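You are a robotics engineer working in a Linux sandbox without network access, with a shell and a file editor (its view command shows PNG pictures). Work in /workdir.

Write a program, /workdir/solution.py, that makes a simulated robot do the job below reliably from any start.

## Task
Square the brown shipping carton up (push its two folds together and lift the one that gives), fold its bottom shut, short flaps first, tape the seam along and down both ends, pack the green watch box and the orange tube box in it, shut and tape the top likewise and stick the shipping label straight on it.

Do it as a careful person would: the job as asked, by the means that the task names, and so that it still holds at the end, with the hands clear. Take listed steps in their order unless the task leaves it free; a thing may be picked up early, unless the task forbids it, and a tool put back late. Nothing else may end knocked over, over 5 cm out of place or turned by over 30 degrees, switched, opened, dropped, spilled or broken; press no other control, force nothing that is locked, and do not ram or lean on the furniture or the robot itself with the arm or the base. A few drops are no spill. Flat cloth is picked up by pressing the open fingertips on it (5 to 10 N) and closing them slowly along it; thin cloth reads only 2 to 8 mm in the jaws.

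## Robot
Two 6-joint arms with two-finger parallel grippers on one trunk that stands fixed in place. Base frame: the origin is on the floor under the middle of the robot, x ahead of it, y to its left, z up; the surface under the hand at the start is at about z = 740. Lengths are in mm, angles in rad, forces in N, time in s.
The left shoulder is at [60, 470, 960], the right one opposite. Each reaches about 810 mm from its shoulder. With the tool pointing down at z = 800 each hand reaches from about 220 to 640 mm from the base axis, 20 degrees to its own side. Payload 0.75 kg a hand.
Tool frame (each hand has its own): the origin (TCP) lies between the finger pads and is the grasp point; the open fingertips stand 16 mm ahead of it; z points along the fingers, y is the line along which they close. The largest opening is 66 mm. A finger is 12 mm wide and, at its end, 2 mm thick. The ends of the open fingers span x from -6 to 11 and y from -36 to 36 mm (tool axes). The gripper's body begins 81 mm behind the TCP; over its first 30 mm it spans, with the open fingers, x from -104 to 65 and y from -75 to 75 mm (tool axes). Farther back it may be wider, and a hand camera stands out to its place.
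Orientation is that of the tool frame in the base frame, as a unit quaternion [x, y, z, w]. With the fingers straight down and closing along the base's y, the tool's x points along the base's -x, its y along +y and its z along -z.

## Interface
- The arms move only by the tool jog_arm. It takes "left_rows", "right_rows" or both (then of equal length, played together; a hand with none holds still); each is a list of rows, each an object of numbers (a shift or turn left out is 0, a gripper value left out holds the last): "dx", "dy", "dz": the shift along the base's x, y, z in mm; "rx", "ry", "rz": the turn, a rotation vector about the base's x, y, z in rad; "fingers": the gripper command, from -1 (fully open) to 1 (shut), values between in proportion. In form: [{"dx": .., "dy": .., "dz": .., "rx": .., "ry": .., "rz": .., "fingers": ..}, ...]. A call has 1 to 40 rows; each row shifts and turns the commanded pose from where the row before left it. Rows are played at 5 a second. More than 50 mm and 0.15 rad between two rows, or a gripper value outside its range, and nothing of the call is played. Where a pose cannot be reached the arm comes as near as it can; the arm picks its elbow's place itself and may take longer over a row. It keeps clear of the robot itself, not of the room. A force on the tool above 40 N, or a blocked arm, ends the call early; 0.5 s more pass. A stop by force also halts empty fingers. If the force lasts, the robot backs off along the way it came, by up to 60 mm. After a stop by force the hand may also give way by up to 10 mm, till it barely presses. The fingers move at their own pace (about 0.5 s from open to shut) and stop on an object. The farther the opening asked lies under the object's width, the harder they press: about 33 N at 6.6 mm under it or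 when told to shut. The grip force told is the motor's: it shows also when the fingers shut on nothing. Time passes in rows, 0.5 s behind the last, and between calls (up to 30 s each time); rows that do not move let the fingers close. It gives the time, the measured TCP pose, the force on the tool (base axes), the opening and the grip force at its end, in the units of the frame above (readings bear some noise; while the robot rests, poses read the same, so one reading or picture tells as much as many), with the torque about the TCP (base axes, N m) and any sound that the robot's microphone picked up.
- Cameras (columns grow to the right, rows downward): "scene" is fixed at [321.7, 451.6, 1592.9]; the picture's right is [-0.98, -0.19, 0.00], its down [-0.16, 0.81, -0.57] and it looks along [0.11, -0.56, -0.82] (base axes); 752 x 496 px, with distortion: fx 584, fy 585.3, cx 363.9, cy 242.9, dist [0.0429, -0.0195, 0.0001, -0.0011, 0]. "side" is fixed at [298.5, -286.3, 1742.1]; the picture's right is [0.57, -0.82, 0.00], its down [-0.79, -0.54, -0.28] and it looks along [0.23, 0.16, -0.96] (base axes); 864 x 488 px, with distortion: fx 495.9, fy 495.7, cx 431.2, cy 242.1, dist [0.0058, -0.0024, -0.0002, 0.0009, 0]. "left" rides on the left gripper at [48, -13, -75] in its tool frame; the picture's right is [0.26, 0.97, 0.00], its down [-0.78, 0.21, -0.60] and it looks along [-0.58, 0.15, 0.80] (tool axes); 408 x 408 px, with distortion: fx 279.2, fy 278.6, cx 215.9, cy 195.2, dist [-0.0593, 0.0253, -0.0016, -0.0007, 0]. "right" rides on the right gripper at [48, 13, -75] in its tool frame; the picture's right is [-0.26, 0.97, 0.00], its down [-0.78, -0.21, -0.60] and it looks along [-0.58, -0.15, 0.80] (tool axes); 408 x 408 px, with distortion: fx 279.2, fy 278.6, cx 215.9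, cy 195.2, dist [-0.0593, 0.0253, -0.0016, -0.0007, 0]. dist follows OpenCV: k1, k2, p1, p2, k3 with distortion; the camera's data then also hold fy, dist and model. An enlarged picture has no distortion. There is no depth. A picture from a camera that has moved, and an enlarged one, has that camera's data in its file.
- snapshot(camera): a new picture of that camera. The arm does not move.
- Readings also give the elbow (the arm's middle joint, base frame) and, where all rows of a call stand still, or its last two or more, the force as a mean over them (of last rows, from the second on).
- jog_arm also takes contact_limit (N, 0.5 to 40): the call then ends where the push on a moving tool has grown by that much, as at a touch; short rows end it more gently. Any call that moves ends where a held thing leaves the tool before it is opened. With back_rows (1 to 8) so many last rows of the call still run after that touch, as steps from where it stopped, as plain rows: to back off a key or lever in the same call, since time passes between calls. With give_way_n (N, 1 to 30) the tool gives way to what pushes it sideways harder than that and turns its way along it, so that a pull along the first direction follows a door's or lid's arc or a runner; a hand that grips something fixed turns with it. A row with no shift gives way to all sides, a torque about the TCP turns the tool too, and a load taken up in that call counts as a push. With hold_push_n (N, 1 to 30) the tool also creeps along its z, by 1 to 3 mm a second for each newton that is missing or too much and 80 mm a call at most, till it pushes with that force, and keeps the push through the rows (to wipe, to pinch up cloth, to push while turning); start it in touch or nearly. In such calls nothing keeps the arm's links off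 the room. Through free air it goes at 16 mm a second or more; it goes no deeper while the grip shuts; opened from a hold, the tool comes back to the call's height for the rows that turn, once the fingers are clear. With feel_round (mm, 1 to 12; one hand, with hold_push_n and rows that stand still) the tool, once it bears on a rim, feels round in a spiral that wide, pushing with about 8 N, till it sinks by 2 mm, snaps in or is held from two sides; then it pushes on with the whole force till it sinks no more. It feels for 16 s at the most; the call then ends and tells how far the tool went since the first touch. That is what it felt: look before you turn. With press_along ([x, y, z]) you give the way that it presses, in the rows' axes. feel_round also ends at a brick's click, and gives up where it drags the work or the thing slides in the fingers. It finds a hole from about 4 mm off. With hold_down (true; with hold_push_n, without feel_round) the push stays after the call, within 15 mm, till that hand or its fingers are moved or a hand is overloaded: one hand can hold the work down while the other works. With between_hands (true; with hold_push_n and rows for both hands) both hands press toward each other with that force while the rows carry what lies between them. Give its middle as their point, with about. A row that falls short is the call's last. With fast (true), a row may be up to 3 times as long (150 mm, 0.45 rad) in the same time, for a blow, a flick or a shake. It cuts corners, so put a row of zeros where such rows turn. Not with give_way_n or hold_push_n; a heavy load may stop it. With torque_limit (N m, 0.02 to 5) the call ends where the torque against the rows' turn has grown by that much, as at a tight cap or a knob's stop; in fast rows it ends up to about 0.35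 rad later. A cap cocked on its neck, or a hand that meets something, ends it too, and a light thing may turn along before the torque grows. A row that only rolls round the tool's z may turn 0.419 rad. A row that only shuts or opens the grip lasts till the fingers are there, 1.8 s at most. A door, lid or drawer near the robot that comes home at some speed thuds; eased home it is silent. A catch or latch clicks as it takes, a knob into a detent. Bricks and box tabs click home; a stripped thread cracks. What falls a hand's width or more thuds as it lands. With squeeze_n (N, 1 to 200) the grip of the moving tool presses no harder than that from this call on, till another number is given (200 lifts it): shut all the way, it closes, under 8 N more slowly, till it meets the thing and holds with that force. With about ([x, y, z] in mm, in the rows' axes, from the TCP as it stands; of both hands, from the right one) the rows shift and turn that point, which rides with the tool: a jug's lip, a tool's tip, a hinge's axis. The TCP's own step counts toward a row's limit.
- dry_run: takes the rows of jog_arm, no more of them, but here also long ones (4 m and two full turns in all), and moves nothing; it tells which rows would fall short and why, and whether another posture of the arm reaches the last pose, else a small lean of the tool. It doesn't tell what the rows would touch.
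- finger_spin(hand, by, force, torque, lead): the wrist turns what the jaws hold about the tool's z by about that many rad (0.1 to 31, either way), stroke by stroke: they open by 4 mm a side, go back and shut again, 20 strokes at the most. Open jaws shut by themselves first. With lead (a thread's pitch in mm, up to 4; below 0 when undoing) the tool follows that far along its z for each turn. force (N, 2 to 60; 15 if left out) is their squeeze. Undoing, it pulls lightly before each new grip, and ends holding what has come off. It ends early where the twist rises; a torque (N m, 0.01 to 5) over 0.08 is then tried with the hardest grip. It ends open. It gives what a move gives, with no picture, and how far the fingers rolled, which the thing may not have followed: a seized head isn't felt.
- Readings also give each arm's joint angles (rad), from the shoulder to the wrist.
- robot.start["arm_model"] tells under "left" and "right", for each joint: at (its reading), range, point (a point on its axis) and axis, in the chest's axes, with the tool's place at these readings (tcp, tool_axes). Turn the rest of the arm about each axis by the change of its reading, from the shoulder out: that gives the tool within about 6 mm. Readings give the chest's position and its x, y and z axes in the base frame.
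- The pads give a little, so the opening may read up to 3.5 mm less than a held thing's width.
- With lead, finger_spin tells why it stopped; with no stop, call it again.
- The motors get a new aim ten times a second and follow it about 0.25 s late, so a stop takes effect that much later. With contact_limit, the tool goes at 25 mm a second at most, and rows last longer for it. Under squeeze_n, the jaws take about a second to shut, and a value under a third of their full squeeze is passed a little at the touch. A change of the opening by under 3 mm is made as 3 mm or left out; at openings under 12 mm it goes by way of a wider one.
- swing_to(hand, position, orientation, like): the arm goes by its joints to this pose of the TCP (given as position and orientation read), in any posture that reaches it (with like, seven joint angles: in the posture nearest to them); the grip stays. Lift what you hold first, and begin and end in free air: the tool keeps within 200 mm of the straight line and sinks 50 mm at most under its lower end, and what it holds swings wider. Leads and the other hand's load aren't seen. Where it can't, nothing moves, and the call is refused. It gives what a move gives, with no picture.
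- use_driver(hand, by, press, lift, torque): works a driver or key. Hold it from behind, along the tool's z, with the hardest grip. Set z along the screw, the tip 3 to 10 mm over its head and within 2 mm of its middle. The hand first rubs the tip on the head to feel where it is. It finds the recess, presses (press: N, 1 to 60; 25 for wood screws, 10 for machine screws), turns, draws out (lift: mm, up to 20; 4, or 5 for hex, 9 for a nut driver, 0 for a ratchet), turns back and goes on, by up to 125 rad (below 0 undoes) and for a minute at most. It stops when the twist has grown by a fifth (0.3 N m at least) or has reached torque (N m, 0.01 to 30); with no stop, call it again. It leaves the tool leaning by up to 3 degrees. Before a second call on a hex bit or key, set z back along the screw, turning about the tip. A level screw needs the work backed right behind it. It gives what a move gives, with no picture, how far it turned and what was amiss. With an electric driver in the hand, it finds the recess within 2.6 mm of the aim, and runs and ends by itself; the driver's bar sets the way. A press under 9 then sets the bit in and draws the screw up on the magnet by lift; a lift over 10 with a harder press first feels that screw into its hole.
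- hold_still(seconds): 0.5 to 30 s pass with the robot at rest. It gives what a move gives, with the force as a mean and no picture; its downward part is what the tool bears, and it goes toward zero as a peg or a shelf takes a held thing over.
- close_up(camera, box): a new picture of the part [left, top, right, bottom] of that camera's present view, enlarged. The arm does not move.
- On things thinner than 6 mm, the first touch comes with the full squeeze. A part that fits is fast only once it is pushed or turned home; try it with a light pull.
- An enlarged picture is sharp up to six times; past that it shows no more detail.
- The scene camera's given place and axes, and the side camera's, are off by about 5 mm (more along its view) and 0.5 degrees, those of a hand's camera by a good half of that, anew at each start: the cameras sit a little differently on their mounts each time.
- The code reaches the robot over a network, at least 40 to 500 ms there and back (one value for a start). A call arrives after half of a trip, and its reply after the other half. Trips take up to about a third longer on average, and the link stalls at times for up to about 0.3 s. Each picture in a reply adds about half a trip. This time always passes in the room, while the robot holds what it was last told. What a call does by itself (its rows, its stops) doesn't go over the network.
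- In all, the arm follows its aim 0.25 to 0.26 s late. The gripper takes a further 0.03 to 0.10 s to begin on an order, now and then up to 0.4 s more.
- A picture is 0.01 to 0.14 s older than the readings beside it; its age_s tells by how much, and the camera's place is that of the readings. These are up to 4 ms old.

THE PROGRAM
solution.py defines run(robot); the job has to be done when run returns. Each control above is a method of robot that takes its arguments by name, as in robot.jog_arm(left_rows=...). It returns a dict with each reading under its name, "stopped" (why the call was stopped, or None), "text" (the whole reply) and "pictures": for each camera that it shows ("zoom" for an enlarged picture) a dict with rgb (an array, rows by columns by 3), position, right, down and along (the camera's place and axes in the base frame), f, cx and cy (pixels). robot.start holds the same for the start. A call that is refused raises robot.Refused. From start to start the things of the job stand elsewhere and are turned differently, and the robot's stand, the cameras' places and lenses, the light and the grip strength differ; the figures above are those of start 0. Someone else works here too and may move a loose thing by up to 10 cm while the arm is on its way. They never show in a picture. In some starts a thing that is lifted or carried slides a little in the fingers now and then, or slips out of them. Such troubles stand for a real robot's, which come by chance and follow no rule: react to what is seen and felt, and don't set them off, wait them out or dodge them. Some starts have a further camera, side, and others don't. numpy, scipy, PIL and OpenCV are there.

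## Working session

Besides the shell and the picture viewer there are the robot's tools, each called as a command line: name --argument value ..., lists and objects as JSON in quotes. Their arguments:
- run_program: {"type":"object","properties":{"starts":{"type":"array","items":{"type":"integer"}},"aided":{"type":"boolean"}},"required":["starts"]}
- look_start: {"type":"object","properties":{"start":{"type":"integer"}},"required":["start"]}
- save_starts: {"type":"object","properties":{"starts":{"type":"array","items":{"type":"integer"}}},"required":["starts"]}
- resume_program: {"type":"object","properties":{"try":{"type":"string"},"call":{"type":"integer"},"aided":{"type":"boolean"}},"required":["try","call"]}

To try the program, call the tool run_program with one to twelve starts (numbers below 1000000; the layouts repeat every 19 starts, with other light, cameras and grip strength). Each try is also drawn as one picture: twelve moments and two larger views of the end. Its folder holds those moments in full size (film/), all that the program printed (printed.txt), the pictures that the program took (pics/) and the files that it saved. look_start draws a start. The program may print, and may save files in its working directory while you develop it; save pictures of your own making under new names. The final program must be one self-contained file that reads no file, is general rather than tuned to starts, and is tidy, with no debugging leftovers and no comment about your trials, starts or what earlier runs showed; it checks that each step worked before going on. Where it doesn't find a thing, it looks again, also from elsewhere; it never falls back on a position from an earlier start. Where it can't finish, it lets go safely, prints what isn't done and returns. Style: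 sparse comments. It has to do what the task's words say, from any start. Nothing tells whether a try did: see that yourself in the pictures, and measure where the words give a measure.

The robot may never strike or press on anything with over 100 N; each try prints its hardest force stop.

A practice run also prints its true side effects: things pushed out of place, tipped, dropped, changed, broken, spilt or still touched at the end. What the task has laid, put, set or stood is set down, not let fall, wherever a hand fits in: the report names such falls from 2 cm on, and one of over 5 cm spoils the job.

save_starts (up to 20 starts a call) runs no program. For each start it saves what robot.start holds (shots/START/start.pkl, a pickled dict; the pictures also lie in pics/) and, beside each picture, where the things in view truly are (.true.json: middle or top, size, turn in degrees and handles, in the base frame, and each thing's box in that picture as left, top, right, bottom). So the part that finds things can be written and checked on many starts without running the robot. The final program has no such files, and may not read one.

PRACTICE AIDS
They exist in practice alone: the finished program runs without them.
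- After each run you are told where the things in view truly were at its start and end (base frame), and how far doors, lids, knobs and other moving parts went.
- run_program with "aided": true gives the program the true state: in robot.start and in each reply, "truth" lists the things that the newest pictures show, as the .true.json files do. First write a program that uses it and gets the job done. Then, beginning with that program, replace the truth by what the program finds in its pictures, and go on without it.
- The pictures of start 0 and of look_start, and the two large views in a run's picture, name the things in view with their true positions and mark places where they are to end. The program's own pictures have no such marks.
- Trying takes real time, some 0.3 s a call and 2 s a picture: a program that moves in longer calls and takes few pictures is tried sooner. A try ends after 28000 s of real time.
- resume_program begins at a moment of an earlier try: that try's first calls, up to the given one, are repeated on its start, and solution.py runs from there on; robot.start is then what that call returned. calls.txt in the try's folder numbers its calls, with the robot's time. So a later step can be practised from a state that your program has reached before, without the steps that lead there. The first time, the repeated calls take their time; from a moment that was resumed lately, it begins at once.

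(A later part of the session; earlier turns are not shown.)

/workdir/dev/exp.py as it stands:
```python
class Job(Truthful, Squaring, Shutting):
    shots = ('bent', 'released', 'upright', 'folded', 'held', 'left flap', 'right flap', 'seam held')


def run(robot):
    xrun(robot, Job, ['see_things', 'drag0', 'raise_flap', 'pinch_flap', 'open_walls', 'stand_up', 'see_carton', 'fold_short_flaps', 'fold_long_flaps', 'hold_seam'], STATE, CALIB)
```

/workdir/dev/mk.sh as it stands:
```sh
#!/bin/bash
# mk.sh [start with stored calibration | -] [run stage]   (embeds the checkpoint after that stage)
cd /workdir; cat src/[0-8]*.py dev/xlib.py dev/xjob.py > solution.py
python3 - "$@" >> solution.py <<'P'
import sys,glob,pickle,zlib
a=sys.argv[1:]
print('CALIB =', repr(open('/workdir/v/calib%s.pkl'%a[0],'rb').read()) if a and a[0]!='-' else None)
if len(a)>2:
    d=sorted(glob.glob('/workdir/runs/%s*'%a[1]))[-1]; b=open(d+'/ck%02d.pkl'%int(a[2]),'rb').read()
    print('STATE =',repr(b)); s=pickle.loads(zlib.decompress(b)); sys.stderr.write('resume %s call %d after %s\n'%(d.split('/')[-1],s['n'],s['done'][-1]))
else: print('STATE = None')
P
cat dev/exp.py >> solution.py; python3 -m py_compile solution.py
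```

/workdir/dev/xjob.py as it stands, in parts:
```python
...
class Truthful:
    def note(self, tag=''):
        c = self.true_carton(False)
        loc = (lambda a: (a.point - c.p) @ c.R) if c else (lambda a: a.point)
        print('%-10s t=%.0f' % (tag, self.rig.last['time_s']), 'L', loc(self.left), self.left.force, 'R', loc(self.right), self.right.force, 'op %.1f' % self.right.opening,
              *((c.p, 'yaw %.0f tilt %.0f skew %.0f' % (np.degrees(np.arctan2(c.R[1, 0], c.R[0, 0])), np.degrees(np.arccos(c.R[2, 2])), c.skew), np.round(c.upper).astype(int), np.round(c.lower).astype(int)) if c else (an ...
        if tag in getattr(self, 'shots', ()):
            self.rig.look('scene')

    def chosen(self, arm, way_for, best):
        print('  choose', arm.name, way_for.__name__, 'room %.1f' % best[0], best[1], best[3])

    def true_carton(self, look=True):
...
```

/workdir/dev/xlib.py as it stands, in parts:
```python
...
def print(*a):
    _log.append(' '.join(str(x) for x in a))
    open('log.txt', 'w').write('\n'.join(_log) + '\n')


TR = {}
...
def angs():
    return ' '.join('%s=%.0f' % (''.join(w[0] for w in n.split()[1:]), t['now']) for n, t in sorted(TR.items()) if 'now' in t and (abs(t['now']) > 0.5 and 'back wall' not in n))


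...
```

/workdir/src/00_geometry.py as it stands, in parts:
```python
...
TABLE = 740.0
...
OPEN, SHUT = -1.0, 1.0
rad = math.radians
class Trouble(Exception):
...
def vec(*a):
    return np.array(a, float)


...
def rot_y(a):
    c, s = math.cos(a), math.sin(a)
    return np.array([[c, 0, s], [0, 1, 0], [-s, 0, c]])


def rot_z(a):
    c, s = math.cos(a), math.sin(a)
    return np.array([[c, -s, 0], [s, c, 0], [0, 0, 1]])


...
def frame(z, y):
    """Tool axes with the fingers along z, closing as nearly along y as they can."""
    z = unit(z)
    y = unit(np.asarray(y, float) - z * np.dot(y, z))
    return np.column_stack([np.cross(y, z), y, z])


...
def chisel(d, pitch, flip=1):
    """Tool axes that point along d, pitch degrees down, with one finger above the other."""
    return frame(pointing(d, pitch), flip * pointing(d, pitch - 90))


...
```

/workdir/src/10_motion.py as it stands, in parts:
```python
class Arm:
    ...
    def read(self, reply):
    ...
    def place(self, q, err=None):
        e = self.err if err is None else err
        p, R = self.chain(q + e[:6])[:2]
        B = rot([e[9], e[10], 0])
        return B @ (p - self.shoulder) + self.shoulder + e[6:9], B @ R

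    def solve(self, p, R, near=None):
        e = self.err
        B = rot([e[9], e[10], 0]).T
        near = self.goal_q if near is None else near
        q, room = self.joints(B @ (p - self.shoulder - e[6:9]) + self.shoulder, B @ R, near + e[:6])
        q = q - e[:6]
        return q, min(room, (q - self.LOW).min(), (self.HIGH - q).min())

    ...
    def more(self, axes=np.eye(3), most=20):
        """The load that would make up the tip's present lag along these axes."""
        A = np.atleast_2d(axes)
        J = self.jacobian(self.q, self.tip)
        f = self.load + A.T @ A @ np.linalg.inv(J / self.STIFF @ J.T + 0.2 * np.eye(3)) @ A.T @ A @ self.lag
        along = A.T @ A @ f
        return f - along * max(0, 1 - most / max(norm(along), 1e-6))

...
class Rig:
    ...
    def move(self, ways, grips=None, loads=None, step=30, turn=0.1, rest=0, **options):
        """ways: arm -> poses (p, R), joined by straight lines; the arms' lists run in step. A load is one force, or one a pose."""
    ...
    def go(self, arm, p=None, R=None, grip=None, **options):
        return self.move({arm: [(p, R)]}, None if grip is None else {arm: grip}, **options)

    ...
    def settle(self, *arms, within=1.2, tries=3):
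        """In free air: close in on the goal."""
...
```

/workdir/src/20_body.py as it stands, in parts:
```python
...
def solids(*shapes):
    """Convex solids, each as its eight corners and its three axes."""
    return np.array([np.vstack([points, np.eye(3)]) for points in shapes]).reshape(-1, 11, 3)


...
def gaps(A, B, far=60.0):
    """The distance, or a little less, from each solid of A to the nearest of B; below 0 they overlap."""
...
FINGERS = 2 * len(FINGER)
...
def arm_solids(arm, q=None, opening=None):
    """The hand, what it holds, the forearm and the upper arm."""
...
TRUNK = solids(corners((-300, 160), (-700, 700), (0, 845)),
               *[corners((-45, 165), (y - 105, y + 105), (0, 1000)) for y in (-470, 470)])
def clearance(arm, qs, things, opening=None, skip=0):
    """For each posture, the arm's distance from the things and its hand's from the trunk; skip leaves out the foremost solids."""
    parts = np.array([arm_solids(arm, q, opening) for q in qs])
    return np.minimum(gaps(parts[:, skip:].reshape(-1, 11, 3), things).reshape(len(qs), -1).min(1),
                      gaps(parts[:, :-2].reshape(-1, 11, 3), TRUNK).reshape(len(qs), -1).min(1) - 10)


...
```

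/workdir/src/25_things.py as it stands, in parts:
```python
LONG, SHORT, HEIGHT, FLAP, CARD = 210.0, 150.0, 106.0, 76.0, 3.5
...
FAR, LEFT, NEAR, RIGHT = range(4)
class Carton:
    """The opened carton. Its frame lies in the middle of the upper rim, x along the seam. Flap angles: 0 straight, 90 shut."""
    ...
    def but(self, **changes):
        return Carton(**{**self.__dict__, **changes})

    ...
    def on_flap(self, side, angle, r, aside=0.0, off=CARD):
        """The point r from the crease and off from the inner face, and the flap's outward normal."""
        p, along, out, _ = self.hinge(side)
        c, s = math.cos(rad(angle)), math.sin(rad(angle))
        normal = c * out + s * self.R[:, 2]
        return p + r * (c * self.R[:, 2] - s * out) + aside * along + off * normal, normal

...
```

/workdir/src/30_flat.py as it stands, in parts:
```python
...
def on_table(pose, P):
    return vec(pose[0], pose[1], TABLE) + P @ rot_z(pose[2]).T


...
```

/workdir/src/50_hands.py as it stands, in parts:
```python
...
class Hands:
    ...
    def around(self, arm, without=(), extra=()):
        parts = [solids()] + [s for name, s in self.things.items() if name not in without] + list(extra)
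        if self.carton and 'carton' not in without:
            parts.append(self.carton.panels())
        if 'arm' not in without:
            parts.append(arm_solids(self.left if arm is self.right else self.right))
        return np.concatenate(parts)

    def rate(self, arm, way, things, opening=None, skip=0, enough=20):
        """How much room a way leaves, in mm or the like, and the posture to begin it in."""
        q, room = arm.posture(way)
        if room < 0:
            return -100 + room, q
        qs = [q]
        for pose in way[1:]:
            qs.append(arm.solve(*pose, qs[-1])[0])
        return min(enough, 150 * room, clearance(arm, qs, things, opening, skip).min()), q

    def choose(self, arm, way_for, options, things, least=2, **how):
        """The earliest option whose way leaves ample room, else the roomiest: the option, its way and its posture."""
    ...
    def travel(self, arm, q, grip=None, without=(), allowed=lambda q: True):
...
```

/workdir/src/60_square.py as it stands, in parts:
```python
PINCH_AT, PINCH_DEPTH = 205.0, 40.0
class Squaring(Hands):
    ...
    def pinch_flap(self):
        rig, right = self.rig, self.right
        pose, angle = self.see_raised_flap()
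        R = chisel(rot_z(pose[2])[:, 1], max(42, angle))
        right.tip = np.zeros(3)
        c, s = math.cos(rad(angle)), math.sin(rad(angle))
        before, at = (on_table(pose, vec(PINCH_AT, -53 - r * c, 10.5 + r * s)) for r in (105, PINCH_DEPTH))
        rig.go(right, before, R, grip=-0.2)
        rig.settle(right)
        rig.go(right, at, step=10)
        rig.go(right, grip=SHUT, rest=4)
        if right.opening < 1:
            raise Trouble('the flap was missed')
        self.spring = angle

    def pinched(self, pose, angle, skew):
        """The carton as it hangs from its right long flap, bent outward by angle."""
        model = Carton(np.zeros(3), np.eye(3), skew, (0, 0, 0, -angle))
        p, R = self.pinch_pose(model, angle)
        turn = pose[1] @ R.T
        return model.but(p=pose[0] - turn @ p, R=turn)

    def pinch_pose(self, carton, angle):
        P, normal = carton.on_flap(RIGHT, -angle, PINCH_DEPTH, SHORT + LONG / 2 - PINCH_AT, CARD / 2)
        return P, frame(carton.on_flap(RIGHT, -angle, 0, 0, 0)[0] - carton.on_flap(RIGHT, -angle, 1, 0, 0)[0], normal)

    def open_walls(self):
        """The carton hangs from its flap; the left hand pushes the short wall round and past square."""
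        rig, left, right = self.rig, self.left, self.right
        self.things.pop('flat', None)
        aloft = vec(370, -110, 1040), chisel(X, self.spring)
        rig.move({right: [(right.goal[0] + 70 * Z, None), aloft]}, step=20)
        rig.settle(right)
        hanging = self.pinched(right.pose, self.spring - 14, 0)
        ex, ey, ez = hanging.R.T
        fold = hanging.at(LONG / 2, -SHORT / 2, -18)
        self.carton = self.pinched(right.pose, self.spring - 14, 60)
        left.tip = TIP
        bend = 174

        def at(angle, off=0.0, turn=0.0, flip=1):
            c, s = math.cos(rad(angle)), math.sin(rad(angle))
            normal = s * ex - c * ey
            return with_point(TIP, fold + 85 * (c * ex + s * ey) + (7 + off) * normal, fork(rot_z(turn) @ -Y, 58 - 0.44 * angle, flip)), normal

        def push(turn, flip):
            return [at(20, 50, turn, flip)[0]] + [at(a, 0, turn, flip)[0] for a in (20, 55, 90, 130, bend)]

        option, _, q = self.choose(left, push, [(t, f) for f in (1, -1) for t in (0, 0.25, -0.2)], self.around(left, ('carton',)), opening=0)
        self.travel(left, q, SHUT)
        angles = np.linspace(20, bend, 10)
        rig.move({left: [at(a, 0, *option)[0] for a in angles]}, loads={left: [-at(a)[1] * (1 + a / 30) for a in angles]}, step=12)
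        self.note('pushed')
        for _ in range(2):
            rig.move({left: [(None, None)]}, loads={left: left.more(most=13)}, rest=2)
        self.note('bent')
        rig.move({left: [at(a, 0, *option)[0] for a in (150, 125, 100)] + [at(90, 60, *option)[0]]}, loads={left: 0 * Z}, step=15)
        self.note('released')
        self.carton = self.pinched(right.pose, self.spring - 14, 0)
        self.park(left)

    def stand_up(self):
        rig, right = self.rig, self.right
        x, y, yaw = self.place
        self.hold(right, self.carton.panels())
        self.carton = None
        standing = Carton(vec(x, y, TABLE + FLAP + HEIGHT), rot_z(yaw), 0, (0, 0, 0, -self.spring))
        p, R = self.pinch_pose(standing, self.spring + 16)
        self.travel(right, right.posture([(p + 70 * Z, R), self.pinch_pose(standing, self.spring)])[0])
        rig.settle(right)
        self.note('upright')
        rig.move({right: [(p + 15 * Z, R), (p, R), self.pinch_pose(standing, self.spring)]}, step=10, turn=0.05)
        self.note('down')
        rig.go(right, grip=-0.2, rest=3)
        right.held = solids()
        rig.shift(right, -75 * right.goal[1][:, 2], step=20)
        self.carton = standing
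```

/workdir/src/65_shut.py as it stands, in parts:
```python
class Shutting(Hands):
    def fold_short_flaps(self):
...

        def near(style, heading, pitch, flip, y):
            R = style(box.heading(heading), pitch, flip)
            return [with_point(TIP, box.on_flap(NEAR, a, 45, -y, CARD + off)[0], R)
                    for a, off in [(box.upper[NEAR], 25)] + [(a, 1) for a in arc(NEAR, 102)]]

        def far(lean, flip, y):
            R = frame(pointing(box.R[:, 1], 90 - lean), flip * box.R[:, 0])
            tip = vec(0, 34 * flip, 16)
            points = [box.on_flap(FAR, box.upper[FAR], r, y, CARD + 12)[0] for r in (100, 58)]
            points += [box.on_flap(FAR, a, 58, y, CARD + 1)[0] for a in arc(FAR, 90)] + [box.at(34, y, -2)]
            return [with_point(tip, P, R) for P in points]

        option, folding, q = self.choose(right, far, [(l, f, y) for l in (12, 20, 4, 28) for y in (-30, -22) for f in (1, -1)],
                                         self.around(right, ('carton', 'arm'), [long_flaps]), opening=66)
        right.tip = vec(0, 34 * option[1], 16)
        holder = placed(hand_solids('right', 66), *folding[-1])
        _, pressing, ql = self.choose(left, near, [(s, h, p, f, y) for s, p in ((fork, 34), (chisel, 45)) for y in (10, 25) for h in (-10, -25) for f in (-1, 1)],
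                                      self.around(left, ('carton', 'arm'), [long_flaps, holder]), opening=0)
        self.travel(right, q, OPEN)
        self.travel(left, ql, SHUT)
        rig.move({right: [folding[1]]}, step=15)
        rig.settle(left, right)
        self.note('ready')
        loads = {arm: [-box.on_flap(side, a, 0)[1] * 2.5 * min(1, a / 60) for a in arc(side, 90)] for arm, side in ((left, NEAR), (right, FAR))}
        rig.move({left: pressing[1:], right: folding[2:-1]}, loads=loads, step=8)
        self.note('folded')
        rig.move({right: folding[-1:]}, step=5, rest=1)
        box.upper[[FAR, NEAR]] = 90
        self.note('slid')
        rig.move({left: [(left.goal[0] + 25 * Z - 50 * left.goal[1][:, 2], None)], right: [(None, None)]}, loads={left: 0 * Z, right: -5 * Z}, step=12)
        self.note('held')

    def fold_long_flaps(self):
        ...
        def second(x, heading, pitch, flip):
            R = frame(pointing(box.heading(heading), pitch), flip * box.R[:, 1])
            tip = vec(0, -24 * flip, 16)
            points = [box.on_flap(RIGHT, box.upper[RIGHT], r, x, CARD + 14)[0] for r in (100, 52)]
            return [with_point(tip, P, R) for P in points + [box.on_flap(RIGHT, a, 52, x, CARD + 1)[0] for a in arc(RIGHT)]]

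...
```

```bash
cd /workdir && python3 - <<'P'
s=open('src/60_square.py').read()
s=s.replace("bend = 174","bend = 137")
s=s.replace("for a in (20, 55, 90, 130, bend)]","for a in (20, 55, 90, bend)]")
s=s.replace("""loads={left: [-at(a)[1] * (1 + a / 30) for a in angles]}, step=12)
        self.note('pushed')
        for _ in range(2):
            rig.move({left: [(None, None)]}, loads={left: left.more(most=13)}, rest=2)
""","""loads={left: [-at(a)[1] * (0.5 + a / 70) for a in angles]}, step=12, rest=2)
""")
s=s.replace("fold + 85 * (c","fold + 125 * (c").replace("-SHORT / 2, -18)","-SHORT / 2, -14)")
s=s.replace("for a in (150, 125, 100)] + [at(90, 60, *option)[0]]","for a in (120, 100, 82)] + [at(80, 50, *option)[0]]")
old=s[s.index("        R = chisel(rot_z(pose[2])[:, 1], max(42, angle))"):s.index("        rig.settle(right)\n        rig.go(right, at")]
new='''        self.spring = angle
        right.tip = np.zeros(3)
        c, s = math.cos(rad(angle)), math.sin(rad(angle))
        before, at = (on_table(pose, vec(PINCH_AT, -53 - r * c, 10.5 + r * s)) for r in (105, PINCH_DEPTH))

        def carry(flip):
            R = chisel(rot_z(pose[2])[:, 1], max(42, angle), flip)
            return [(before, R), (at, R), (at + 70 * Z, R)] + self.righting(flip)

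        (self.flip,), _, q = self.choose(right, carry, [(1,), (-1,)], self.around(right, ('flat', 'table', 'arm')), opening=40, skip=FINGERS)
        self.travel(right, q, -0.2)
'''
s=s.replace(old,new).replace("            raise Trouble('the flap was missed')\n        self.spring = angle\n","            raise Trouble('the flap was missed')\n")
s=s.replace("""    def pinched(self""",'''    def standing(self):
        x, y, yaw = self.place
        return Carton(vec(x, y, TABLE + FLAP + HEIGHT), rot_z(yaw), 0, (0, 0, 0, -self.spring))

    def righting(self, flip):
        """The hand's poses from holding the carton aloft, its walls hanging, to holding it upright over its place."""
        self.flip = flip
        p0, p1 = vec(370, -110, 1040), self.pinch_pose(self.standing(), self.spring + 12)[0] + 45 * Z
        return [(p0 + t * (p1 - p0) - 25 * math.sin(math.pi * t) * (X + Y), rot_z(t * (self.place[2] - math.pi / 2)) @ rot_y(t * rad(168 - 2 * self.spring)) @ chisel(X, self.spring, flip))
                for t in np.linspace(0, 1, 6)]

    def pinched(self''')
s=s.replace("carton.on_flap(RIGHT, -angle, 1, 0, 0)[0], normal)","carton.on_flap(RIGHT, -angle, 1, 0, 0)[0], self.flip * normal)")
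s=s.replace("""        aloft = vec(370, -110, 1040), chisel(X, self.spring)
""","""        aloft = self.righting(self.flip)[0]
""")
old=s[s.index("        x, y, yaw = self.place\n        self.hold"):s.index("        rig.settle(right)\n        self.note('upright')")]
new='''        self.carton, standing = None, self.standing()
        p, R = self.pinch_pose(standing, self.spring + 12)
        rig.move({right: self.righting(self.flip)[1:]}, turn=0.12)
'''
s=s.replace(old,new).replace("        right.held = solids()\n","")
s+='''
    def shift_carton(self, place):
        """Takes the standing carton by its right long flap and slides it to place."""
        rig, right, box = self.rig, self.right, self.carton
        right.tip = np.zeros(3)
        goal = box.but(p=vec(*place[:2], box.p[2]), R=rot_z(place[2]))

        def slide(x, flip):
            def pose(carton, r):
                P, normal = carton.on_flap(RIGHT, box.upper[RIGHT], r, x, CARD / 2)
                return P, frame(carton.on_flap(RIGHT, box.upper[RIGHT], r - 1, x, CARD / 2)[0] - P, flip * normal)
            return [pose(box, 108), pose(box, 48), pose(goal, 48), pose(goal, 108)]

        _, way, q = self.choose(right, slide, [(x, f) for x in (0, -30, 30) for f in (1, -1)], self.around(right, ('carton',)), opening=40)
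        self.travel(right, q, -0.2)
        rig.move({right: way[1:2]}, step=15)
        rig.go(right, grip=SHUT, rest=4)
        rig.move({right: [(way[2][0] + 2 * Z, way[2][1])]}, step=10, turn=0.07)
        rig.settle(right, within=2)
        rig.go(right, grip=-0.2, rest=3)
        rig.move({right: way[3:]}, step=20)
        self.carton = goal
'''
open('src/60_square.py','w').write(s)
s=open('dev/xjob.py').read()
s=s.replace("if c else (angs(),)))","if c else (angs(), [TR['carton'].get(k) for k in ('centre', 'yaw', 'tilt')])))")
open('dev/xjob.py','w').write(s)
s=open('dev/exp.py').read()
s=s.replace("'see_carton', 'fold_short","'see_carton', 'shift_carton(job.place)', 'see_carton', 'fold_short").replace("'bent', 'released', 'upright', ","")
open('dev/exp.py','w').write(s)
P
dev/mk.sh 0 && time python3 dev/sim.py 0 2>&1 | grep -E "choose|TROUBLE|Error|line" ; dev/mk.sh 0 031 2
```

```text
  choose left hold room 14.1 (46, 0.4) [ 0.9  1.   0.9  0.4  0.5 -0.5]
  choose right lever room 20.0 (48,) [ 1.   0.2  2.5  1.6 -0.6  0.7]
  choose right carry room -2.3 (-1,) [ 1.2  0.2  2.5 -1.6  0.7  0.9]
TROUBLE the right hand has no room
  File "/workdir/dev/sim.py", line 35, in <module>
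  File "solution.py", line 1319, in run
  File "solution.py", line 1301, in xrun
  File "<string>", line 1, in <module>
  File "solution.py", line 860, in pinch_flap
    (self.flip,), _, q = self.choose(right, carry, [(1,), (-1,)], self.around(right, ('flat', 'table', 'arm')), opening=40, skip=FINGERS)
  File "solution.py", line 778, in choose
real	0m0.713s
user	0m0.750s
sys	0m0.081s
resume 031_start0 call 30 after raise_flap
```

```bash
cd /workdir && python3 - <<'P'
s=open('dev/xjob.py').read()
s=s.replace("""        print('  choose', arm.name, way_for.__name__, 'room %.1f' % best[0], best[1], best[3])
""","""        print('  choose', arm.name, way_for.__name__, 'room %.1f' % best[0], tuple(getattr(o, '__name__', o) for o in best[1]), best[3])
        if best[0] < 8:
            things, how = self.asked; q = best[3]; T = things(*best[1]) if callable(things) else things
            for i, pose in enumerate(best[2]):
                q, room = arm.solve(*pose, q); parts = arm_solids(arm, q, how.get('opening')); k = how.get('skip', 0)
                g = gaps(parts[k:], T); h = gaps(parts[:-2], TRUNK) - 10; j = gaps(T, parts[k:]).argmin()
                if min(g.min(), h.min(), 150 * room, 150 * (abs(q[4]) - 0.25)) < best[0] + 4 or room < 0:
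                    print('     pose', i, pose[0], 'q', q, 'room %.2f' % room, 'part', g.argmin() + k, 'gap %.1f' % g.min(), 'to', T[j, :8].mean(0), 'trunk', h.argmin(), '%.1f' % h.min())

    def choose(self, arm, way_for, options, things, least=2, **how):
        self.asked = things, how
        return super().choose(arm, way_for, options, things, least, **how)
""")
open('dev/xjob.py','w').write(s)
P
dev/mk.sh 0 && time python3 dev/sim.py 0 2>&1 | grep -E "choose|TROUBLE|pose " 
```

```text
  choose left hold room 14.1 (46, 0.4) [ 0.9  1.   0.9  0.4  0.5 -0.5]
  choose right lever room 20.0 (48,) [ 1.   0.2  2.5  1.6 -0.6  0.7]
  choose right carry room -2.3 (-1,) [ 1.2  0.2  2.5 -1.6  0.7  0.9]
     pose 0 [ 301.5 -248.   823.4] q [ 1.2  0.2  2.5 -1.6  0.7  0.9] room 0.58 part 6 gap 60.0 to [ 860. -170.  875.] trunk 6 -2.2
TROUBLE the right hand has no room
    (self.flip,), _, q = self.choose(right, carry, [(1,), (-1,)], self.around(right, ('flat', 'table', 'arm')), opening=40, skip=FINGERS)
  File "solution.py", line 1223, in choose
    return super().choose(arm, way_for, options, things, least, **how)
  File "solution.py", line 778, in choose
real	0m0.631s
user	0m0.771s
sys	0m0.059s
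```

```bash
cd /workdir && sed -i "s/for r in (105, PINCH_DEPTH))/for r in (101, PINCH_DEPTH))/; s/self.around(right, ('flat', 'table', 'arm')), opening=40, skip=FINGERS)/self.around(right, ('flat', 'table', 'arm')), -5, opening=40, skip=FINGERS)/" src/60_square.py && dev/mk.sh 0 && time python3 dev/sim.py 0 2>&1 | grep -E "choose|TROUBLE|pose " ; dev/mk.sh 0 031 2
```

```text
  choose left hold room 14.1 (46, 0.4) [ 0.9  1.   0.9  0.4  0.5 -0.5]
  choose right lever room 20.0 (48,) [ 1.   0.2  2.5  1.6 -0.6  0.7]
  choose right carry room -2.3 (-1,) [ 1.2  0.2  2.5 -1.6  0.7  1. ]
     pose 0 [ 304.3 -248.   820.7] q [ 1.2  0.2  2.5 -1.6  0.7  1. ] room 0.58 part 6 gap 60.0 to [ 860. -170.  875.] trunk 6 -2.2
  choose left push room 20.0 (0, 1) [ 0.6  0.3  1.5  0.7  1.1 -1.2]
  choose right slide room 20.0 (0, 1) [ 0.3  0.1  1.9 -2.3 -1.1 -0.2]
  choose right far room 20.0 (12, 1, -30) [0.6 0.7 0.6 0.1 1.7 2.2]
  choose left near room 9.2 ('fork', -10, 34, -1, 10) [ 1.5  0.6  1.2 -1.   1.3 -1.5]
  choose left first room 19.9 (-60, -90, 40, 1) [ 0.8  0.3  1.7 -2.1 -0.7  0.1]
  choose right second room 20.0 (50, 0, 90, 1) [ 0.6  0.4  1.2 -0.   1.5  0.5]
  choose left palm room 19.9 (-90, 1) [ 0.9  0.5  1.4 -2.1 -0.5  0.2]
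real	0m2.101s
user	0m2.247s
sys	0m0.054s
resume 031_start0 call 30 after raise_flap
```

resume_program --try "031_start0" --call 30 --aided true

```text
start 0: the program ran to its end; ended at 185 s after 63 calls; force stops 1, the hardest at 46 N; side effects: post carton front bottom is still touched; picture: runs/033_start0/film.png
truly, at the start (base frame, mm): brown shipping carton middle [430.0, -148.0, 742.0], turned -90.0 degrees; green watch box middle [455.0, 100.0, 770.0], turned -77.0 degrees; brown shipping carton inside top [383.0, -148.0, 818.0], turned -90.0 degrees; orange tube box middle [483.0, 223.0, 768.0], turned 162.0 degrees; shipping label middle [604.0, 140.0, 815.0], turned -90.0 degrees; brown shipping carton left bottom flap middle [343.0, -118.0, 748.0], turned to 0.0 degrees (shut 90.0, open 0.0); brown shipping carton front bottom flap middle [339.0, -148.0, 742.0], turned to 0.0 degrees (shut 90.0, open 0.0); brown shipping carton left wall middle [430.0, -118.0, 748.0], turned to 2.0 degrees (shut 90.0, open 0.0); brown shipping carton back bottom flap middle [340.0, -298.0, 751.0], turned to 0.0 degrees (shut 90.0, open 0.0); order board middle [420.0, 170.0, 744.0], turned -90.0 degrees; brown shipping carton back wall middle [431.0, -298.0, 751.0], turned to 178.0 degrees (shut 90.0, open 0.0); brown shipping carton left top flap middle [517.0, -117.0, 748.0], turned to 0.0 degrees (shut 90.0, open 0.0); brown shipping carton front top flap middle [522.0, -147.0, 742.0], turned to 0.0 degrees (shut 90.0, open 0.0); brown shipping carton back top flap middle [523.0, -297.0, 751.0], turned to 0.0 degrees (shut 90.0, open 0.0)
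truly, at the end (base frame, mm): brown shipping carton middle [299.0, -186.0, 869.0], turned -142.0 degrees; green watch box middle [455.0, 100.0, 770.0], turned -77.0 degrees; brown shipping carton inside top [346.0, -247.0, 916.0], turned -142.0 degrees; orange tube box middle [483.0, 223.0, 768.0], turned 162.0 degrees; shipping label middle [604.0, 140.0, 815.0], turned -90.0 degrees; brown shipping carton front bottom flap middle [300.0, -188.0, 960.0], turned to 3.2 degrees (shut 90.0, open 0.0); brown shipping carton left bottom flap middle [391.0, -197.0, 956.0], turned to 0.6 degrees (shut 90.0, open 0.0); brown shipping carton left wall middle [391.0, -197.0, 869.0], turned to 56.9 degrees (shut 90.0, open 0.0); brown shipping carton right bottom flap middle [223.0, -327.0, 956.0], turned to 0.9 degrees (shut 90.0, open 0.0); brown shipping carton back bottom flap middle [332.0, -361.0, 948.0], turned to -47.9 degrees (shut 90.0, open 0.0); brown shipping carton back wall middle [314.0, -339.0, 869.0], turned to 123.1 degrees (shut 90.0, open 0.0); brown shipping carton right wall middle [222.0, -328.0, 869.0], turned to 56.9 degrees (shut 90.0, open 0.0); brown shipping carton left top flap middle [390.0, -198.0, 782.0], turned to 1.1 degrees (shut 90.0, open 0.0); brown shipping carton front top flap middle [299.0, -186.0, 778.0], turned to -0.0 degrees (shut 90.0, open 0.0); brown shipping carton right top flap middle [221.0, -328.0, 781.0], turned to -1.2 degrees (shut 90.0, open 0.0); brown shipping carton back top flap middle [314.0, -338.0, 778.0], turned to 0.9 degrees (shut 90.0, open 0.0)
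truly, parts that move: brown shipping carton left bottom flap turns from 90 (shut) to 0 (open) degrees: 0 at the start, 0 to 2 on the way, 0.6 at the end; brown shipping carton front bottom flap turns from 90 (shut) to 0 (open) degrees: 0 at the start, -1.6 to 3.2 on the way, 3.2 at the end; brown shipping carton left wall turns from 90 (shut) to 0 (open) degrees: 2 at the start, 2 to 126.7 on the way, 56.9 at the end; brown shipping carton back bottom flap turns from 90 (shut) to 0 (open) degrees: 0 at the start, -86.3 to 0 on the way, -47.9 at the end; brown shipping carton back wall turns from 90 (shut) to 0 (open) degrees: 178 at the start, 53.3 to 178 on the way, 123.1 at the end; brown shipping carton left top flap turns from 90 (shut) to 0 (open) degrees: 0 at the start, 0 to 3.2 on the way, 1.1 at the end; brown shipping carton front top flap turns from 90 (shut) to 0 (open) degrees: 0 at the start, -1 to 14.1 on the way, -0 at the end; brown shipping carton back top flap turns from 90 (shut) to 0 (open) degrees: 0 at the start, -0.9 to 1.6 on the way, 0.9 at the end
solution.py:1207: RuntimeWarning: invalid value encountered in cast
  *((c.p, 'yaw %.0f tilt %.0f skew %.0f' % (np.degrees(np.arctan2(c.R[1, 0], c.R[0, 0])), np.degrees(np.arccos(c.R[2, 2])), c.skew), np.round(c.upper).astype(int), np.round(c.lower).astype(int)) if c else (angs(), [TR['carton'].get(k) for k in ('centre', 'yaw', 'tilt')])))
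```

```bash
cd /workdir && dev/lg; ls $(ls -d runs/* | tail -1)/pics/*.png | xargs -n1 basename | tr '\n' ' '
```

```text
== 3 pinch_flap t=44 calls 30
  choose right carry room 20.0 (-1,) [ 1.   0.3  2.5 -2.   0.6  1.1]
== 4 open_walls t=57 calls 35
  choose left push room 20.0 (0, 1) [ 0.6  0.3  1.5  0.7  1.1 -1.2]
bent       t=74 L [ 393.6 -137.8  918.2] [-3.7  6.2  0.3] R [ 367.9 -107.2 1042. ] [2.2 0.3 0.2] op 2.2 bbf=-39 lw=125 [[412.0, -279.0, 917.0], -103.0, 11]
released   t=77 L [384.2  25.  896.6] [ 2.6 -2.1 -3. ] R [ 365.2 -105.4 1042. ] [ 0.2  2.4 -1.1] op 2.2 bbf=-28 lw=75 [[403.0, -156.0, 863.0], -103.0, 16]
== 5 stand_up t=83 calls 43
upright    t=90 L [-57.  322.6 431. ] [ 2.3 -1.   1.6] R [  82.8 -106.2    9.7] [ 5.4 -0.3 15.5] op 2.6 [ 371.9 -118.1  919.9] yaw 2 tilt 38 skew -27 [  0   0   0 -75] [                   3                    8 -9223372036854775808                    0]
down       t=94 L [-80.3 308.8 431.4] [ 2.4 -0.6  1.1] R [  93.2 -101.4    3.3] [ 5.1 -0.2 19.1] op 2.6 [ 377.9 -110.1  913.4] yaw -1 tilt 38 skew -37 [  0   0   0 -85] [                   3                   14 -9223372036854775808                    0]
== 6 see_carton t=97 calls 50
seen       t=97 L [ 27.  496.3 322.3] [ 1.3 -0.6  0.6] R [ 85.  -93.3  33. ] [ 0.4 -1.4 -2.6] op 39.6 [ 358.4 -176.5  936.6] yaw 9 tilt 21 skew 8 [  0   0   0 -48] [ 1  2 -1  0]
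== 7 shift_carton(job.place) t=97 calls 52
  choose right slide room 20.0 (0, 1) [-0.  -0.   2.  -2.3 -1.4 -0.5]
== 8 see_carton t=117 calls 59
seen       t=117 L [ -6.5 564.9 141.6] [ 0.3 -0.5 -0.3] R [  1.  -83.7  84.6] [ 0.1 -0.4 -2.8] op 40.0 [ 382. -159.  922.] yaw 8 tilt 0 skew 13 [  0   0   0 -48] [ 1  1 -1 -1]
== 9 fold_short_flaps t=117 calls 61
  choose right far room 20.0 (12, 1, -30) [0.6 0.4 1.1 0.2 1.5 1.9]
  choose left near room 2.4 ('fork', -25, 34, -1, 25) [ 1.5  0.9  0.8 -0.9  1.3 -1.7]
     pose 4 [ 299.4 -147.4  958.8] q [ 1.4  1.   0.7 -0.9  1.2 -1.8] room 0.20 part 5 gap 5.2 to [388.  -82.7 960. ] trunk 0 50.0
     pose 5 [ 307.3 -148.   948. ] q [ 1.4  1.   0.7 -0.9  1.2 -1.8] room 0.20 part 5 gap 3.6 to [388.  -82.7 960. ] trunk 8 42.7
     pose 6 [ 311.7 -148.4  935.4] q [ 1.4  1.   0.7 -0.9  1.2 -1.8] room 0.21 part 5 gap 2.6 to [388.  -82.7 960. ] trunk 8 30.1
     pose 7 [ 312.2 -148.4  922. ] q [ 1.4  1.   0.7 -0.9  1.2 -1.8] room 0.21 part 5 gap 2.6 to [388.  -82.7 960. ] trunk 8 19.3
ready      t=138 L [-126.5   31.4   41.5] [ 0.1  7.4 -1. ] R [113.5 -32.8  53.3] [0.9 0.6 1.6] op 65.9 [ 382. -159.  922.] yaw 8 tilt 0 skew 13 [  0   0   0 -48] [ 1  1 -1 -1]
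folded     t=142 L [-37.1  37.    6.4] [-1.8 -0.6  7.3] R [ 54.9 -34.6   0.5] [ 2.4 -2.   3.6] op 65.9 [ 364.5 -172.5  922. ] yaw 31 tilt 0 skew 65 [  2  -2   4 -48] [ 1 -1 -1  0]
slid       t=144 L [-36.7  37.6  -0.1] [-2.  -1.7  5.5] R [ 42.6 -40.   -5.4] [ 5.   2.7 -0.2] op 65.9 [ 364.5 -172.5  922. ] yaw 31 tilt 0 skew 65 [  2  -2   3 -48] [ 1 -1 -1  0]
held       t=146 L [-44.7  48.4   9.2] [ 1.2 -8.6 -0.7] R [ 50.9 -66.3   1.2] [ 4.5  2.3 -0.5] op 65.9 [ 344.  -157.5  934.3] yaw 31 tilt 15 skew 52 [  2  -2   1 -48] [ 1  0 -1  0]
== 10 fold_long_flaps t=146 calls 72
  choose left first room 20.0 (-60, -60, 40, 1) [ 1.2  0.4  1.6 -0.5  0.4 -0.9]
left flap  t=158 L [ 46.1  67.1 -11.1] [-2.4  2.7  0.4] R [103.8 -13.8  -5.9] [ 2.5  1.  -1.5] op 65.9 [ 319. -218.  922.] yaw 24 tilt 0 skew 39 [  1   0   1 -48] [ 1 -1 -1  1]
right off  t=161 L [ 42.5  71.  -11.6] [-0.8  2.2  0.5] R [ 99.9 -28.4 102.7] [-0.7  0.8 -1.3] op 65.9 [ 320.5 -219.5  922. ] yaw 21 tilt 0 skew 36 [  1   0   1 -48] [ 1 -1 -1  1]
  choose right second room 20.0 (50, 0, 90, 1) [ 0.5  0.2  1.5 -0.   1.4  0.2]
right flap t=172 L [ 93.   69.4 -13.5] [-0.8  1.8  0.3] R [132.8 -13.3  -3. ] [ 0.3 -0.5  0.9] op 45.9 [ 305.5 -250.   922. ] yaw 39 tilt 0 skew 34 [  1  -1   1 -48] [ 1  0 -1  1]
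== 11 hold_seam t=174 calls 86
  choose left palm room 20.0 (-65, 1) [ 1.2  0.7  1.1 -0.5  0.5 -0.9]
  NOTE stops so far: 1, the hardest at 46 N / stopped in row 1 (left hand): the force on the tool passed its limit at 46 N (the readings are from after the stop); the commanded pose is now the measured one
  NOTE stops so far: 1, the hardest at 46 N
  NOTE stops so far: 1, the hardest at 46 N
  NOTE stops so far: 1, the hardest at 46 N
seam held  t=184 L [27.6 54.9 75.6] [-3.  -4.3 34.9] R [140.5  -0.3  57.5] [ 0.1  0.  -2.3] op 45.9 [ 306.5 -262.5  922. ] yaw 38 tilt 0 skew 33 [  1   3   1 -48] [ 1  0 -1  1]
solution.py:1207: RuntimeWarning: invalid value encountered in cast
  *((c.p, 'yaw %.0f tilt %.0f skew %.0f' % (np.degrees(np.arctan2(c.R[1, 0], c.R[0, 0])), np.degrees(np.arccos(c.R[2, 2])), c.skew), np.round(c.upper).astype(int), np.round(c.lower).astype(int)) if c else (angs(), [TR['carton'].get(k) for k in ('centre', 'yaw', 'tilt')])))
039_scene.png 066_scene.png 067_side.png 077_scene.png 078_side.png 088_scene.png 091_scene.png 099_scene.png 106_scene.png 115_scene.png 
```

```bash
cd /workdir && python3 - <<'P'
s=open('src/60_square.py').read()
s=s.replace("bend = 137","bend = 152").replace("fold + 125 * (c","fold + 105 * (c").replace("(0.5 + a / 70)","(0.5 + a / 55)")
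s=s.replace("for a in (120, 100, 82)] + [at(80, 50","for a in (130, 110, 90)] + [at(85, 50")
s=s.replace("""        p0, p1 = vec(370, -110, 1040), self.pinch_pose(self.standing(), self.spring + 12)[0] + 45 * Z
        return [(p0 + t * (p1 - p0) - 25 * math.sin(math.pi * t) * (X + Y), rot_z""","""        p0, p1 = vec(370, -110, 1050), self.pinch_pose(self.standing(), self.spring)[0] * (1, 1, 0) + 1050 * Z
        return [(p0 + t * (p1 - p0) + math.sin(math.pi * t) * vec(-35, -35, 35), rot_z""")
old=s[s.index("        rig.move({right: [(p + 15 * Z, R), (p, R)"):s.index("        rig.go(right, grip=-0.2, rest=3)\n        rig.shift")]
new='''        rig.move({right: [(p + 45 * Z, R)]})
        rig.move({right: [(p + 15 * Z, R), self.pinch_pose(standing, self.spring)]}, loads={right: [0 * Z, -5 * Z]}, step=8, turn=0.05, rest=2)
        self.note('down')
        rig.move({right: [(right.pose[0], None)]}, loads={right: 0 * Z}, rest=1)
'''
s=s.replace(old,new)
open('src/60_square.py','w').write(s)
s=open('src/65_shut.py').read()
s=s.replace("""        def near(style, heading, pitch, flip, y):""","""        y = -20

        def near(style, heading, pitch, flip):""").replace("45, -y, CARD + off","50, -y, CARD + off").replace("def far(lean, flip, y):","def far(lean, flip):")
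s=s.replace("for r in (100, 58)]\n            points += [box.on_flap(FAR, a, 58,","for r in (100, 52)]\n            points += [box.on_flap(FAR, a, 52,")
s=s.replace("[(l, f, y) for l in (12, 20, 4, 28) for y in (-30, -22) for f in (1, -1)]","[(l, f) for l in (12, 20, 4, 28) for f in (1, -1)]")
s=s.replace("[(s, h, p, f, y) for s, p in ((fork, 34), (chisel, 45)) for y in (10, 25) for h in (-10, -25) for f in (-1, 1)]","[(s, h, p, f) for s, p in ((fork, 34), (chisel, 45)) for h in (-15, -25, -35) for f in (-1, 1)]")
s=s.replace("        rig.move({left: pressing[1:], right: folding[2:-1]}, loads=loads, step=8)\n","""        for i in range(7):
            rig.move({left: [pressing[1 + i]], right: [folding[2 + i]]}, loads={a: f[i] for a, f in loads.items()}, step=8)
            self.note('fold %d' % i)
""")
open('src/65_shut.py','w').write(s)
s=open('dev/xjob.py').read()
s=s.replace("np.round(c.upper).astype(int), np.round(c.lower).astype(int)","np.round(np.nan_to_num(c.upper, nan=999)).astype(int), np.round(np.nan_to_num(c.lower, nan=999)).astype(int)")
open('dev/xjob.py','w').write(s)
s=open('dev/exp.py').read()
s=s.replace(", 'fold_long_flaps', 'hold_seam'","")
open('dev/exp.py','w').write(s)
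P
dev/mk.sh 0 && time python3 dev/sim.py 0 2>&1 | grep -E "choose|TROUBLE|pose " ; dev/mk.sh 0 031 2
```

```text
  choose left hold room 14.1 (46, 0.4) [ 0.9  1.   0.9  0.4  0.5 -0.5]
  choose right lever room 20.0 (48,) [ 1.   0.2  2.5  1.6 -0.6  0.7]
  choose right carry room -2.3 (-1,) [ 1.2  0.2  2.5 -1.6  0.7  1. ]
     pose 0 [ 304.3 -248.   820.7] q [ 1.2  0.2  2.5 -1.6  0.7  1. ] room 0.58 part 6 gap 60.0 to [ 860. -170.  875.] trunk 6 -2.2
  choose left push room 20.0 (0, 1) [ 0.6  0.3  1.4  0.7  1.1 -1.1]
  choose right slide room 20.0 (0, 1) [ 0.3  0.1  1.9 -2.3 -1.1 -0.2]
  choose right far room 17.4 (20, -1) [ 0.6  0.6  0.8 -2.9 -1.6  2.1]
  choose left near room 4.8 ('fork', -15, 34, -1) [ 1.5  0.7  1.1 -1.   1.2 -1.6]
     pose 4 [ 323.2 -101.6  961.9] q [ 1.4  0.8  1.  -1.   1.1 -1.7] room 0.46 part 1 gap 5.0 to [ 359.8 -117.3  953.8] trunk 0 50.0
     pose 5 [ 331.9 -101.6  949.8] q [ 1.3  0.8  1.  -1.   1.1 -1.7] room 0.44 part 1 gap 5.2 to [ 359.8 -117.3  953.8] trunk 0 50.0
     pose 6 [ 336.6 -101.6  935.8] q [ 1.3  0.8  1.  -1.   1.1 -1.6] room 0.42 part 6 gap 4.9 to [405.   -8.2 960. ] trunk 8 44.4
     pose 7 [ 337.  -101.6  921. ] q [ 1.3  0.8  1.1 -1.   1.  -1.6] room 0.40 part 6 gap 4.8 to [405.   -8.2 960. ] trunk 8 32.5
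real	0m1.529s
user	0m1.544s
sys	0m0.096s
resume 031_start0 call 30 after raise_flap
```

resume_program --try "031_start0" --call 30 --aided true

```text
start 0: the program ran to its end; ended at 115 s after 31 calls; force stops 0; side effects: none; picture: runs/034_start0/film.png
truly, at the start (base frame, mm): brown shipping carton middle [430.0, -148.0, 742.0], turned -90.0 degrees; green watch box middle [455.0, 100.0, 770.0], turned -77.0 degrees; brown shipping carton inside top [383.0, -148.0, 818.0], turned -90.0 degrees; orange tube box middle [483.0, 223.0, 768.0], turned 162.0 degrees; shipping label middle [604.0, 140.0, 815.0], turned -90.0 degrees; brown shipping carton left bottom flap middle [343.0, -118.0, 748.0], turned to 0.0 degrees (shut 90.0, open 0.0); brown shipping carton front bottom flap middle [339.0, -148.0, 742.0], turned to 0.0 degrees (shut 90.0, open 0.0); brown shipping carton left wall middle [430.0, -118.0, 748.0], turned to 2.0 degrees (shut 90.0, open 0.0); brown shipping carton back bottom flap middle [340.0, -298.0, 751.0], turned to 0.0 degrees (shut 90.0, open 0.0); order board middle [420.0, 170.0, 744.0], turned -90.0 degrees; brown shipping carton back wall middle [431.0, -298.0, 751.0], turned to 178.0 degrees (shut 90.0, open 0.0); brown shipping carton left top flap middle [517.0, -117.0, 748.0], turned to 0.0 degrees (shut 90.0, open 0.0); brown shipping carton front top flap middle [522.0, -147.0, 742.0], turned to 0.0 degrees (shut 90.0, open 0.0); brown shipping carton back top flap middle [523.0, -297.0, 751.0], turned to 0.0 degrees (shut 90.0, open 0.0)
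truly, at the end (base frame, mm): brown shipping carton middle [416.0, -9.0, 869.0], turned -179.0 degrees; green watch box middle [455.0, 100.0, 770.0], turned -77.0 degrees; brown shipping carton inside top [417.0, -86.0, 916.0], turned -179.0 degrees; orange tube box middle [483.0, 223.0, 768.0], turned 162.0 degrees; shipping label middle [604.0, 140.0, 815.0], turned -90.0 degrees; brown shipping carton back bottom flap middle [392.0, -186.0, 951.0], turned to -40.9 degrees (shut 90.0, open 0.0); brown shipping carton back wall middle [391.0, -161.0, 869.0], turned to 100.7 degrees (shut 90.0, open 0.0); brown shipping carton right bottom flap middle [297.0, -87.0, 956.0], turned to -0.0 degrees (shut 90.0, open 0.0); brown shipping carton left bottom flap middle [510.0, -83.0, 956.0], turned to 0.3 degrees (shut 90.0, open 0.0); brown shipping carton right wall middle [297.0, -87.0, 869.0], turned to 79.3 degrees (shut 90.0, open 0.0); brown shipping carton front bottom flap middle [416.0, -9.0, 960.0], turned to 0.1 degrees (shut 90.0, open 0.0); brown shipping carton left wall middle [510.0, -83.0, 869.0], turned to 79.3 degrees (shut 90.0, open 0.0); brown shipping carton back top flap middle [391.0, -161.0, 778.0], turned to -0.4 degrees (shut 90.0, open 0.0); brown shipping carton right top flap middle [297.0, -87.0, 782.0], turned to -0.0 degrees (shut 90.0, open 0.0); brown shipping carton left top flap middle [510.0, -83.0, 782.0], turned to 0.0 degrees (shut 90.0, open 0.0); brown shipping carton front top flap middle [416.0, -10.0, 778.0], turned to 1.2 degrees (shut 90.0, open 0.0)
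truly, parts that move: brown shipping carton left bottom flap turns from 90 (shut) to 0 (open) degrees: 0 at the start, 0 to 0.3 on the way, 0.3 at the end; brown shipping carton front bottom flap turns from 90 (shut) to 0 (open) degrees: 0 at the start, 0 to 0.1 on the way, 0.1 at the end; brown shipping carton left wall turns from 90 (shut) to 0 (open) degrees: 2 at the start, 2 to 135 on the way, 79.3 at the end; brown shipping carton back bottom flap turns from 90 (shut) to 0 (open) degrees: 0 at the start, -48.6 to 0 on the way, -40.9 at the end; brown shipping carton back wall turns from 90 (shut) to 0 (open) degrees: 178 at the start, 45 to 178 on the way, 100.7 at the end; brown shipping carton left top flap turns from 90 (shut) to 0 (open) degrees: 0 at the start, 0 to 0 on the way, 0 at the end; brown shipping carton front top flap turns from 90 (shut) to 0 (open) degrees: 0 at the start, 0 to 1.6 on the way, 1.2 at the end; brown shipping carton back top flap turns from 90 (shut) to 0 (open) degrees: 0 at the start, -1.7 to 0 on the way, -0.4 at the end
```

```bash
cd /workdir && dev/lg; ls $(ls -d runs/* | tail -1)/pics/*.png | xargs -n1 basename | tr '\n' ' '
```

```text
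== 3 pinch_flap t=44 calls 30
  choose right carry room 20.0 (-1,) [ 1.   0.3  2.5 -2.   0.6  1.1]
== 4 open_walls t=57 calls 35
  choose left push room 20.0 (0, 1) [ 0.6  0.3  1.4  0.7  1.1 -1.2]
bent       t=73 L [ 405.3 -138.1  955.4] [-3.5  6.6 -2.8] R [ 370.7 -107.7 1057.7] [ 1.  -1.5  2.4] op 2.2 bbf=-35 lw=135 [[414.0, -290.0, 945.0], -100.0, 10]
released   t=76 L [388.2  13.  918.2] [ 3.5 -2.6 -1.3] R [ 367.2 -105.  1057.1] [ 0.7  1.1 -0.5] op 2.2 bbf=-27 lw=82 [[401.0, -164.0, 875.0], -101.0, 16]
== 5 stand_up t=83 calls 43
upright    t=88 L [-57.4 487.7 126. ] [ 2.1 -1.5  1.4] R [  32.6 -105.9   28.6] [ 6.   1.4 -0.3] op 2.2 [ 404.4  -93.9 1010.1] yaw 7 tilt 13 skew 11 [  0   0   0 -46] [  0   0 999   0]
down       t=93 L [-62.4 498.7 111.3] [ 1.2 -0.6  1.4] R [  33.4 -104.1   30.6] [-3.4 -2.3 10.3] op 2.2 [405.4 -87.5 934.4] yaw 7 tilt 9 skew 9 [  0   0   0 -42] [  0   2 999  -2]
== 6 see_carton t=97 calls 50
seen       t=97 L [-22.5 498.6 141.4] [ 1.4 -0.4  0.9] R [  46.7 -153.4   88.2] [ 0.4  0.4 -2.6] op 39.2 [388.5 -91.5 922. ] yaw 8 tilt 0 skew 10 [  0   0   0 -41] [ 0  1  0 -1]
== 7 shift_carton(job.place) t=97 calls 52
  choose right slide room 20.0 (0, 1) [ 0.3  0.1  1.8 -2.4 -1.2 -0.2]
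== 8 see_carton t=114 calls 59
seen       t=114 L [-97.  486.6 141.4] [ 0.5 -0.7 -0.5] R [ -14.1 -146.6   78.3] [-0.1  0.  -2.7] op 39.2 [403.5 -85.  922. ] yaw 1 tilt 0 skew 11 [  0   0   0 -41] [0 1 0 0]
== 9 fold_short_flaps t=114 calls 61
  choose right far room 18.0 (12, 1) [0.7 0.7 0.5 0.1 1.7 2.2]
  choose left near room -1.1 ('fork', -15, 34, -1) [ 1.5  0.7  1.1 -1.   1.2 -1.6]
     pose 5 [ 326.4 -111.   949.8] q [ 1.4  0.8  0.9 -1.   1.1 -1.7] room 0.39 part 0 gap -1.1 to [ 358.8 -113.3  955.2] trunk 0 50.0
     pose 6 [ 331.  -111.8  935.8] q [ 1.3  0.8  0.9 -1.   1.1 -1.7] room 0.36 part 3 gap 2.4 to [ 358.8 -113.3  955.2] trunk 8 41.2
TROUBLE the left hand has no room
trouble    t=114 L [-97.  486.6 141.4] [ 0.5 -0.7 -0.5] R [ -14.4 -162.1   44.1] [-0.1  0.  -2.7] op 39.2 [403.5 -85.  922. ] yaw 1 tilt 0 skew 11 [  0   0   0 -41] [0 1 0 0]
040_scene.png 066_scene.png 067_side.png 077_scene.png 078_side.png 
```

```bash
cd /workdir && python3 - <<'P'
s=open('src/50_hands.py').read()
s=s.replace("opening=None, skip=0, enough=20):","opening=None, skip=0, enough=20, at_end=solids()):")
s=s.replace("clearance(arm, qs, things, opening, skip).min()), q","clearance(arm, qs, things, opening, skip).min(), clearance(arm, qs[-1:], at_end, opening)[0]), q")
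open('src/50_hands.py','w').write(s)
s=open('src/65_shut.py').read()
s=s.replace("[long_flaps, holder]), opening=0)","[long_flaps]), opening=0, at_end=holder)")
open('src/65_shut.py','w').write(s)
s=open('dev/exp.py').read()
s=s.replace("'fold_short_flaps'","'fold_short_flaps', 'fold_long_flaps', 'hold_seam'")
open('dev/exp.py','w').write(s)
P
dev/mk.sh 0 034 8 && time python3 dev/sim.py 0 2>&1 | grep -E "choose|TROUBLE|pose "
```

```text
  choose right far room 18.0 (12, 1) [0.7 0.7 0.5 0.1 1.7 2.2]
  choose left near room 8.2 ('fork', -15, 34, -1) [ 1.5  0.7  1.1 -1.   1.2 -1.6]
  choose left first room 19.9 (-60, -90, 40, 1) [ 0.8  0.3  1.7 -2.1 -0.7  0.1]
  choose right second room 18.3 (70, 0, 90, 1) [ 0.6  0.4  1.2 -0.   1.5  0.5]
  choose left palm room 19.9 (-90, 1) [ 1.   0.5  1.4 -2.1 -0.5  0.2]resume 034_start0 call 61 after see_carton

real	0m1.931s
user	0m2.009s
sys	0m0.088s
```

```bash
cd /workdir && tail -3 runs/034_start0/calls.txt; head -3 runs/034_start0/calls.txt
```

```text
59 114.5 s jog_arm
60 114.7 s snapshot
61 115.0 s snapshot
1 0.1 s snapshot
2 0.4 s snapshot
3 2.6 s jog_arm
```

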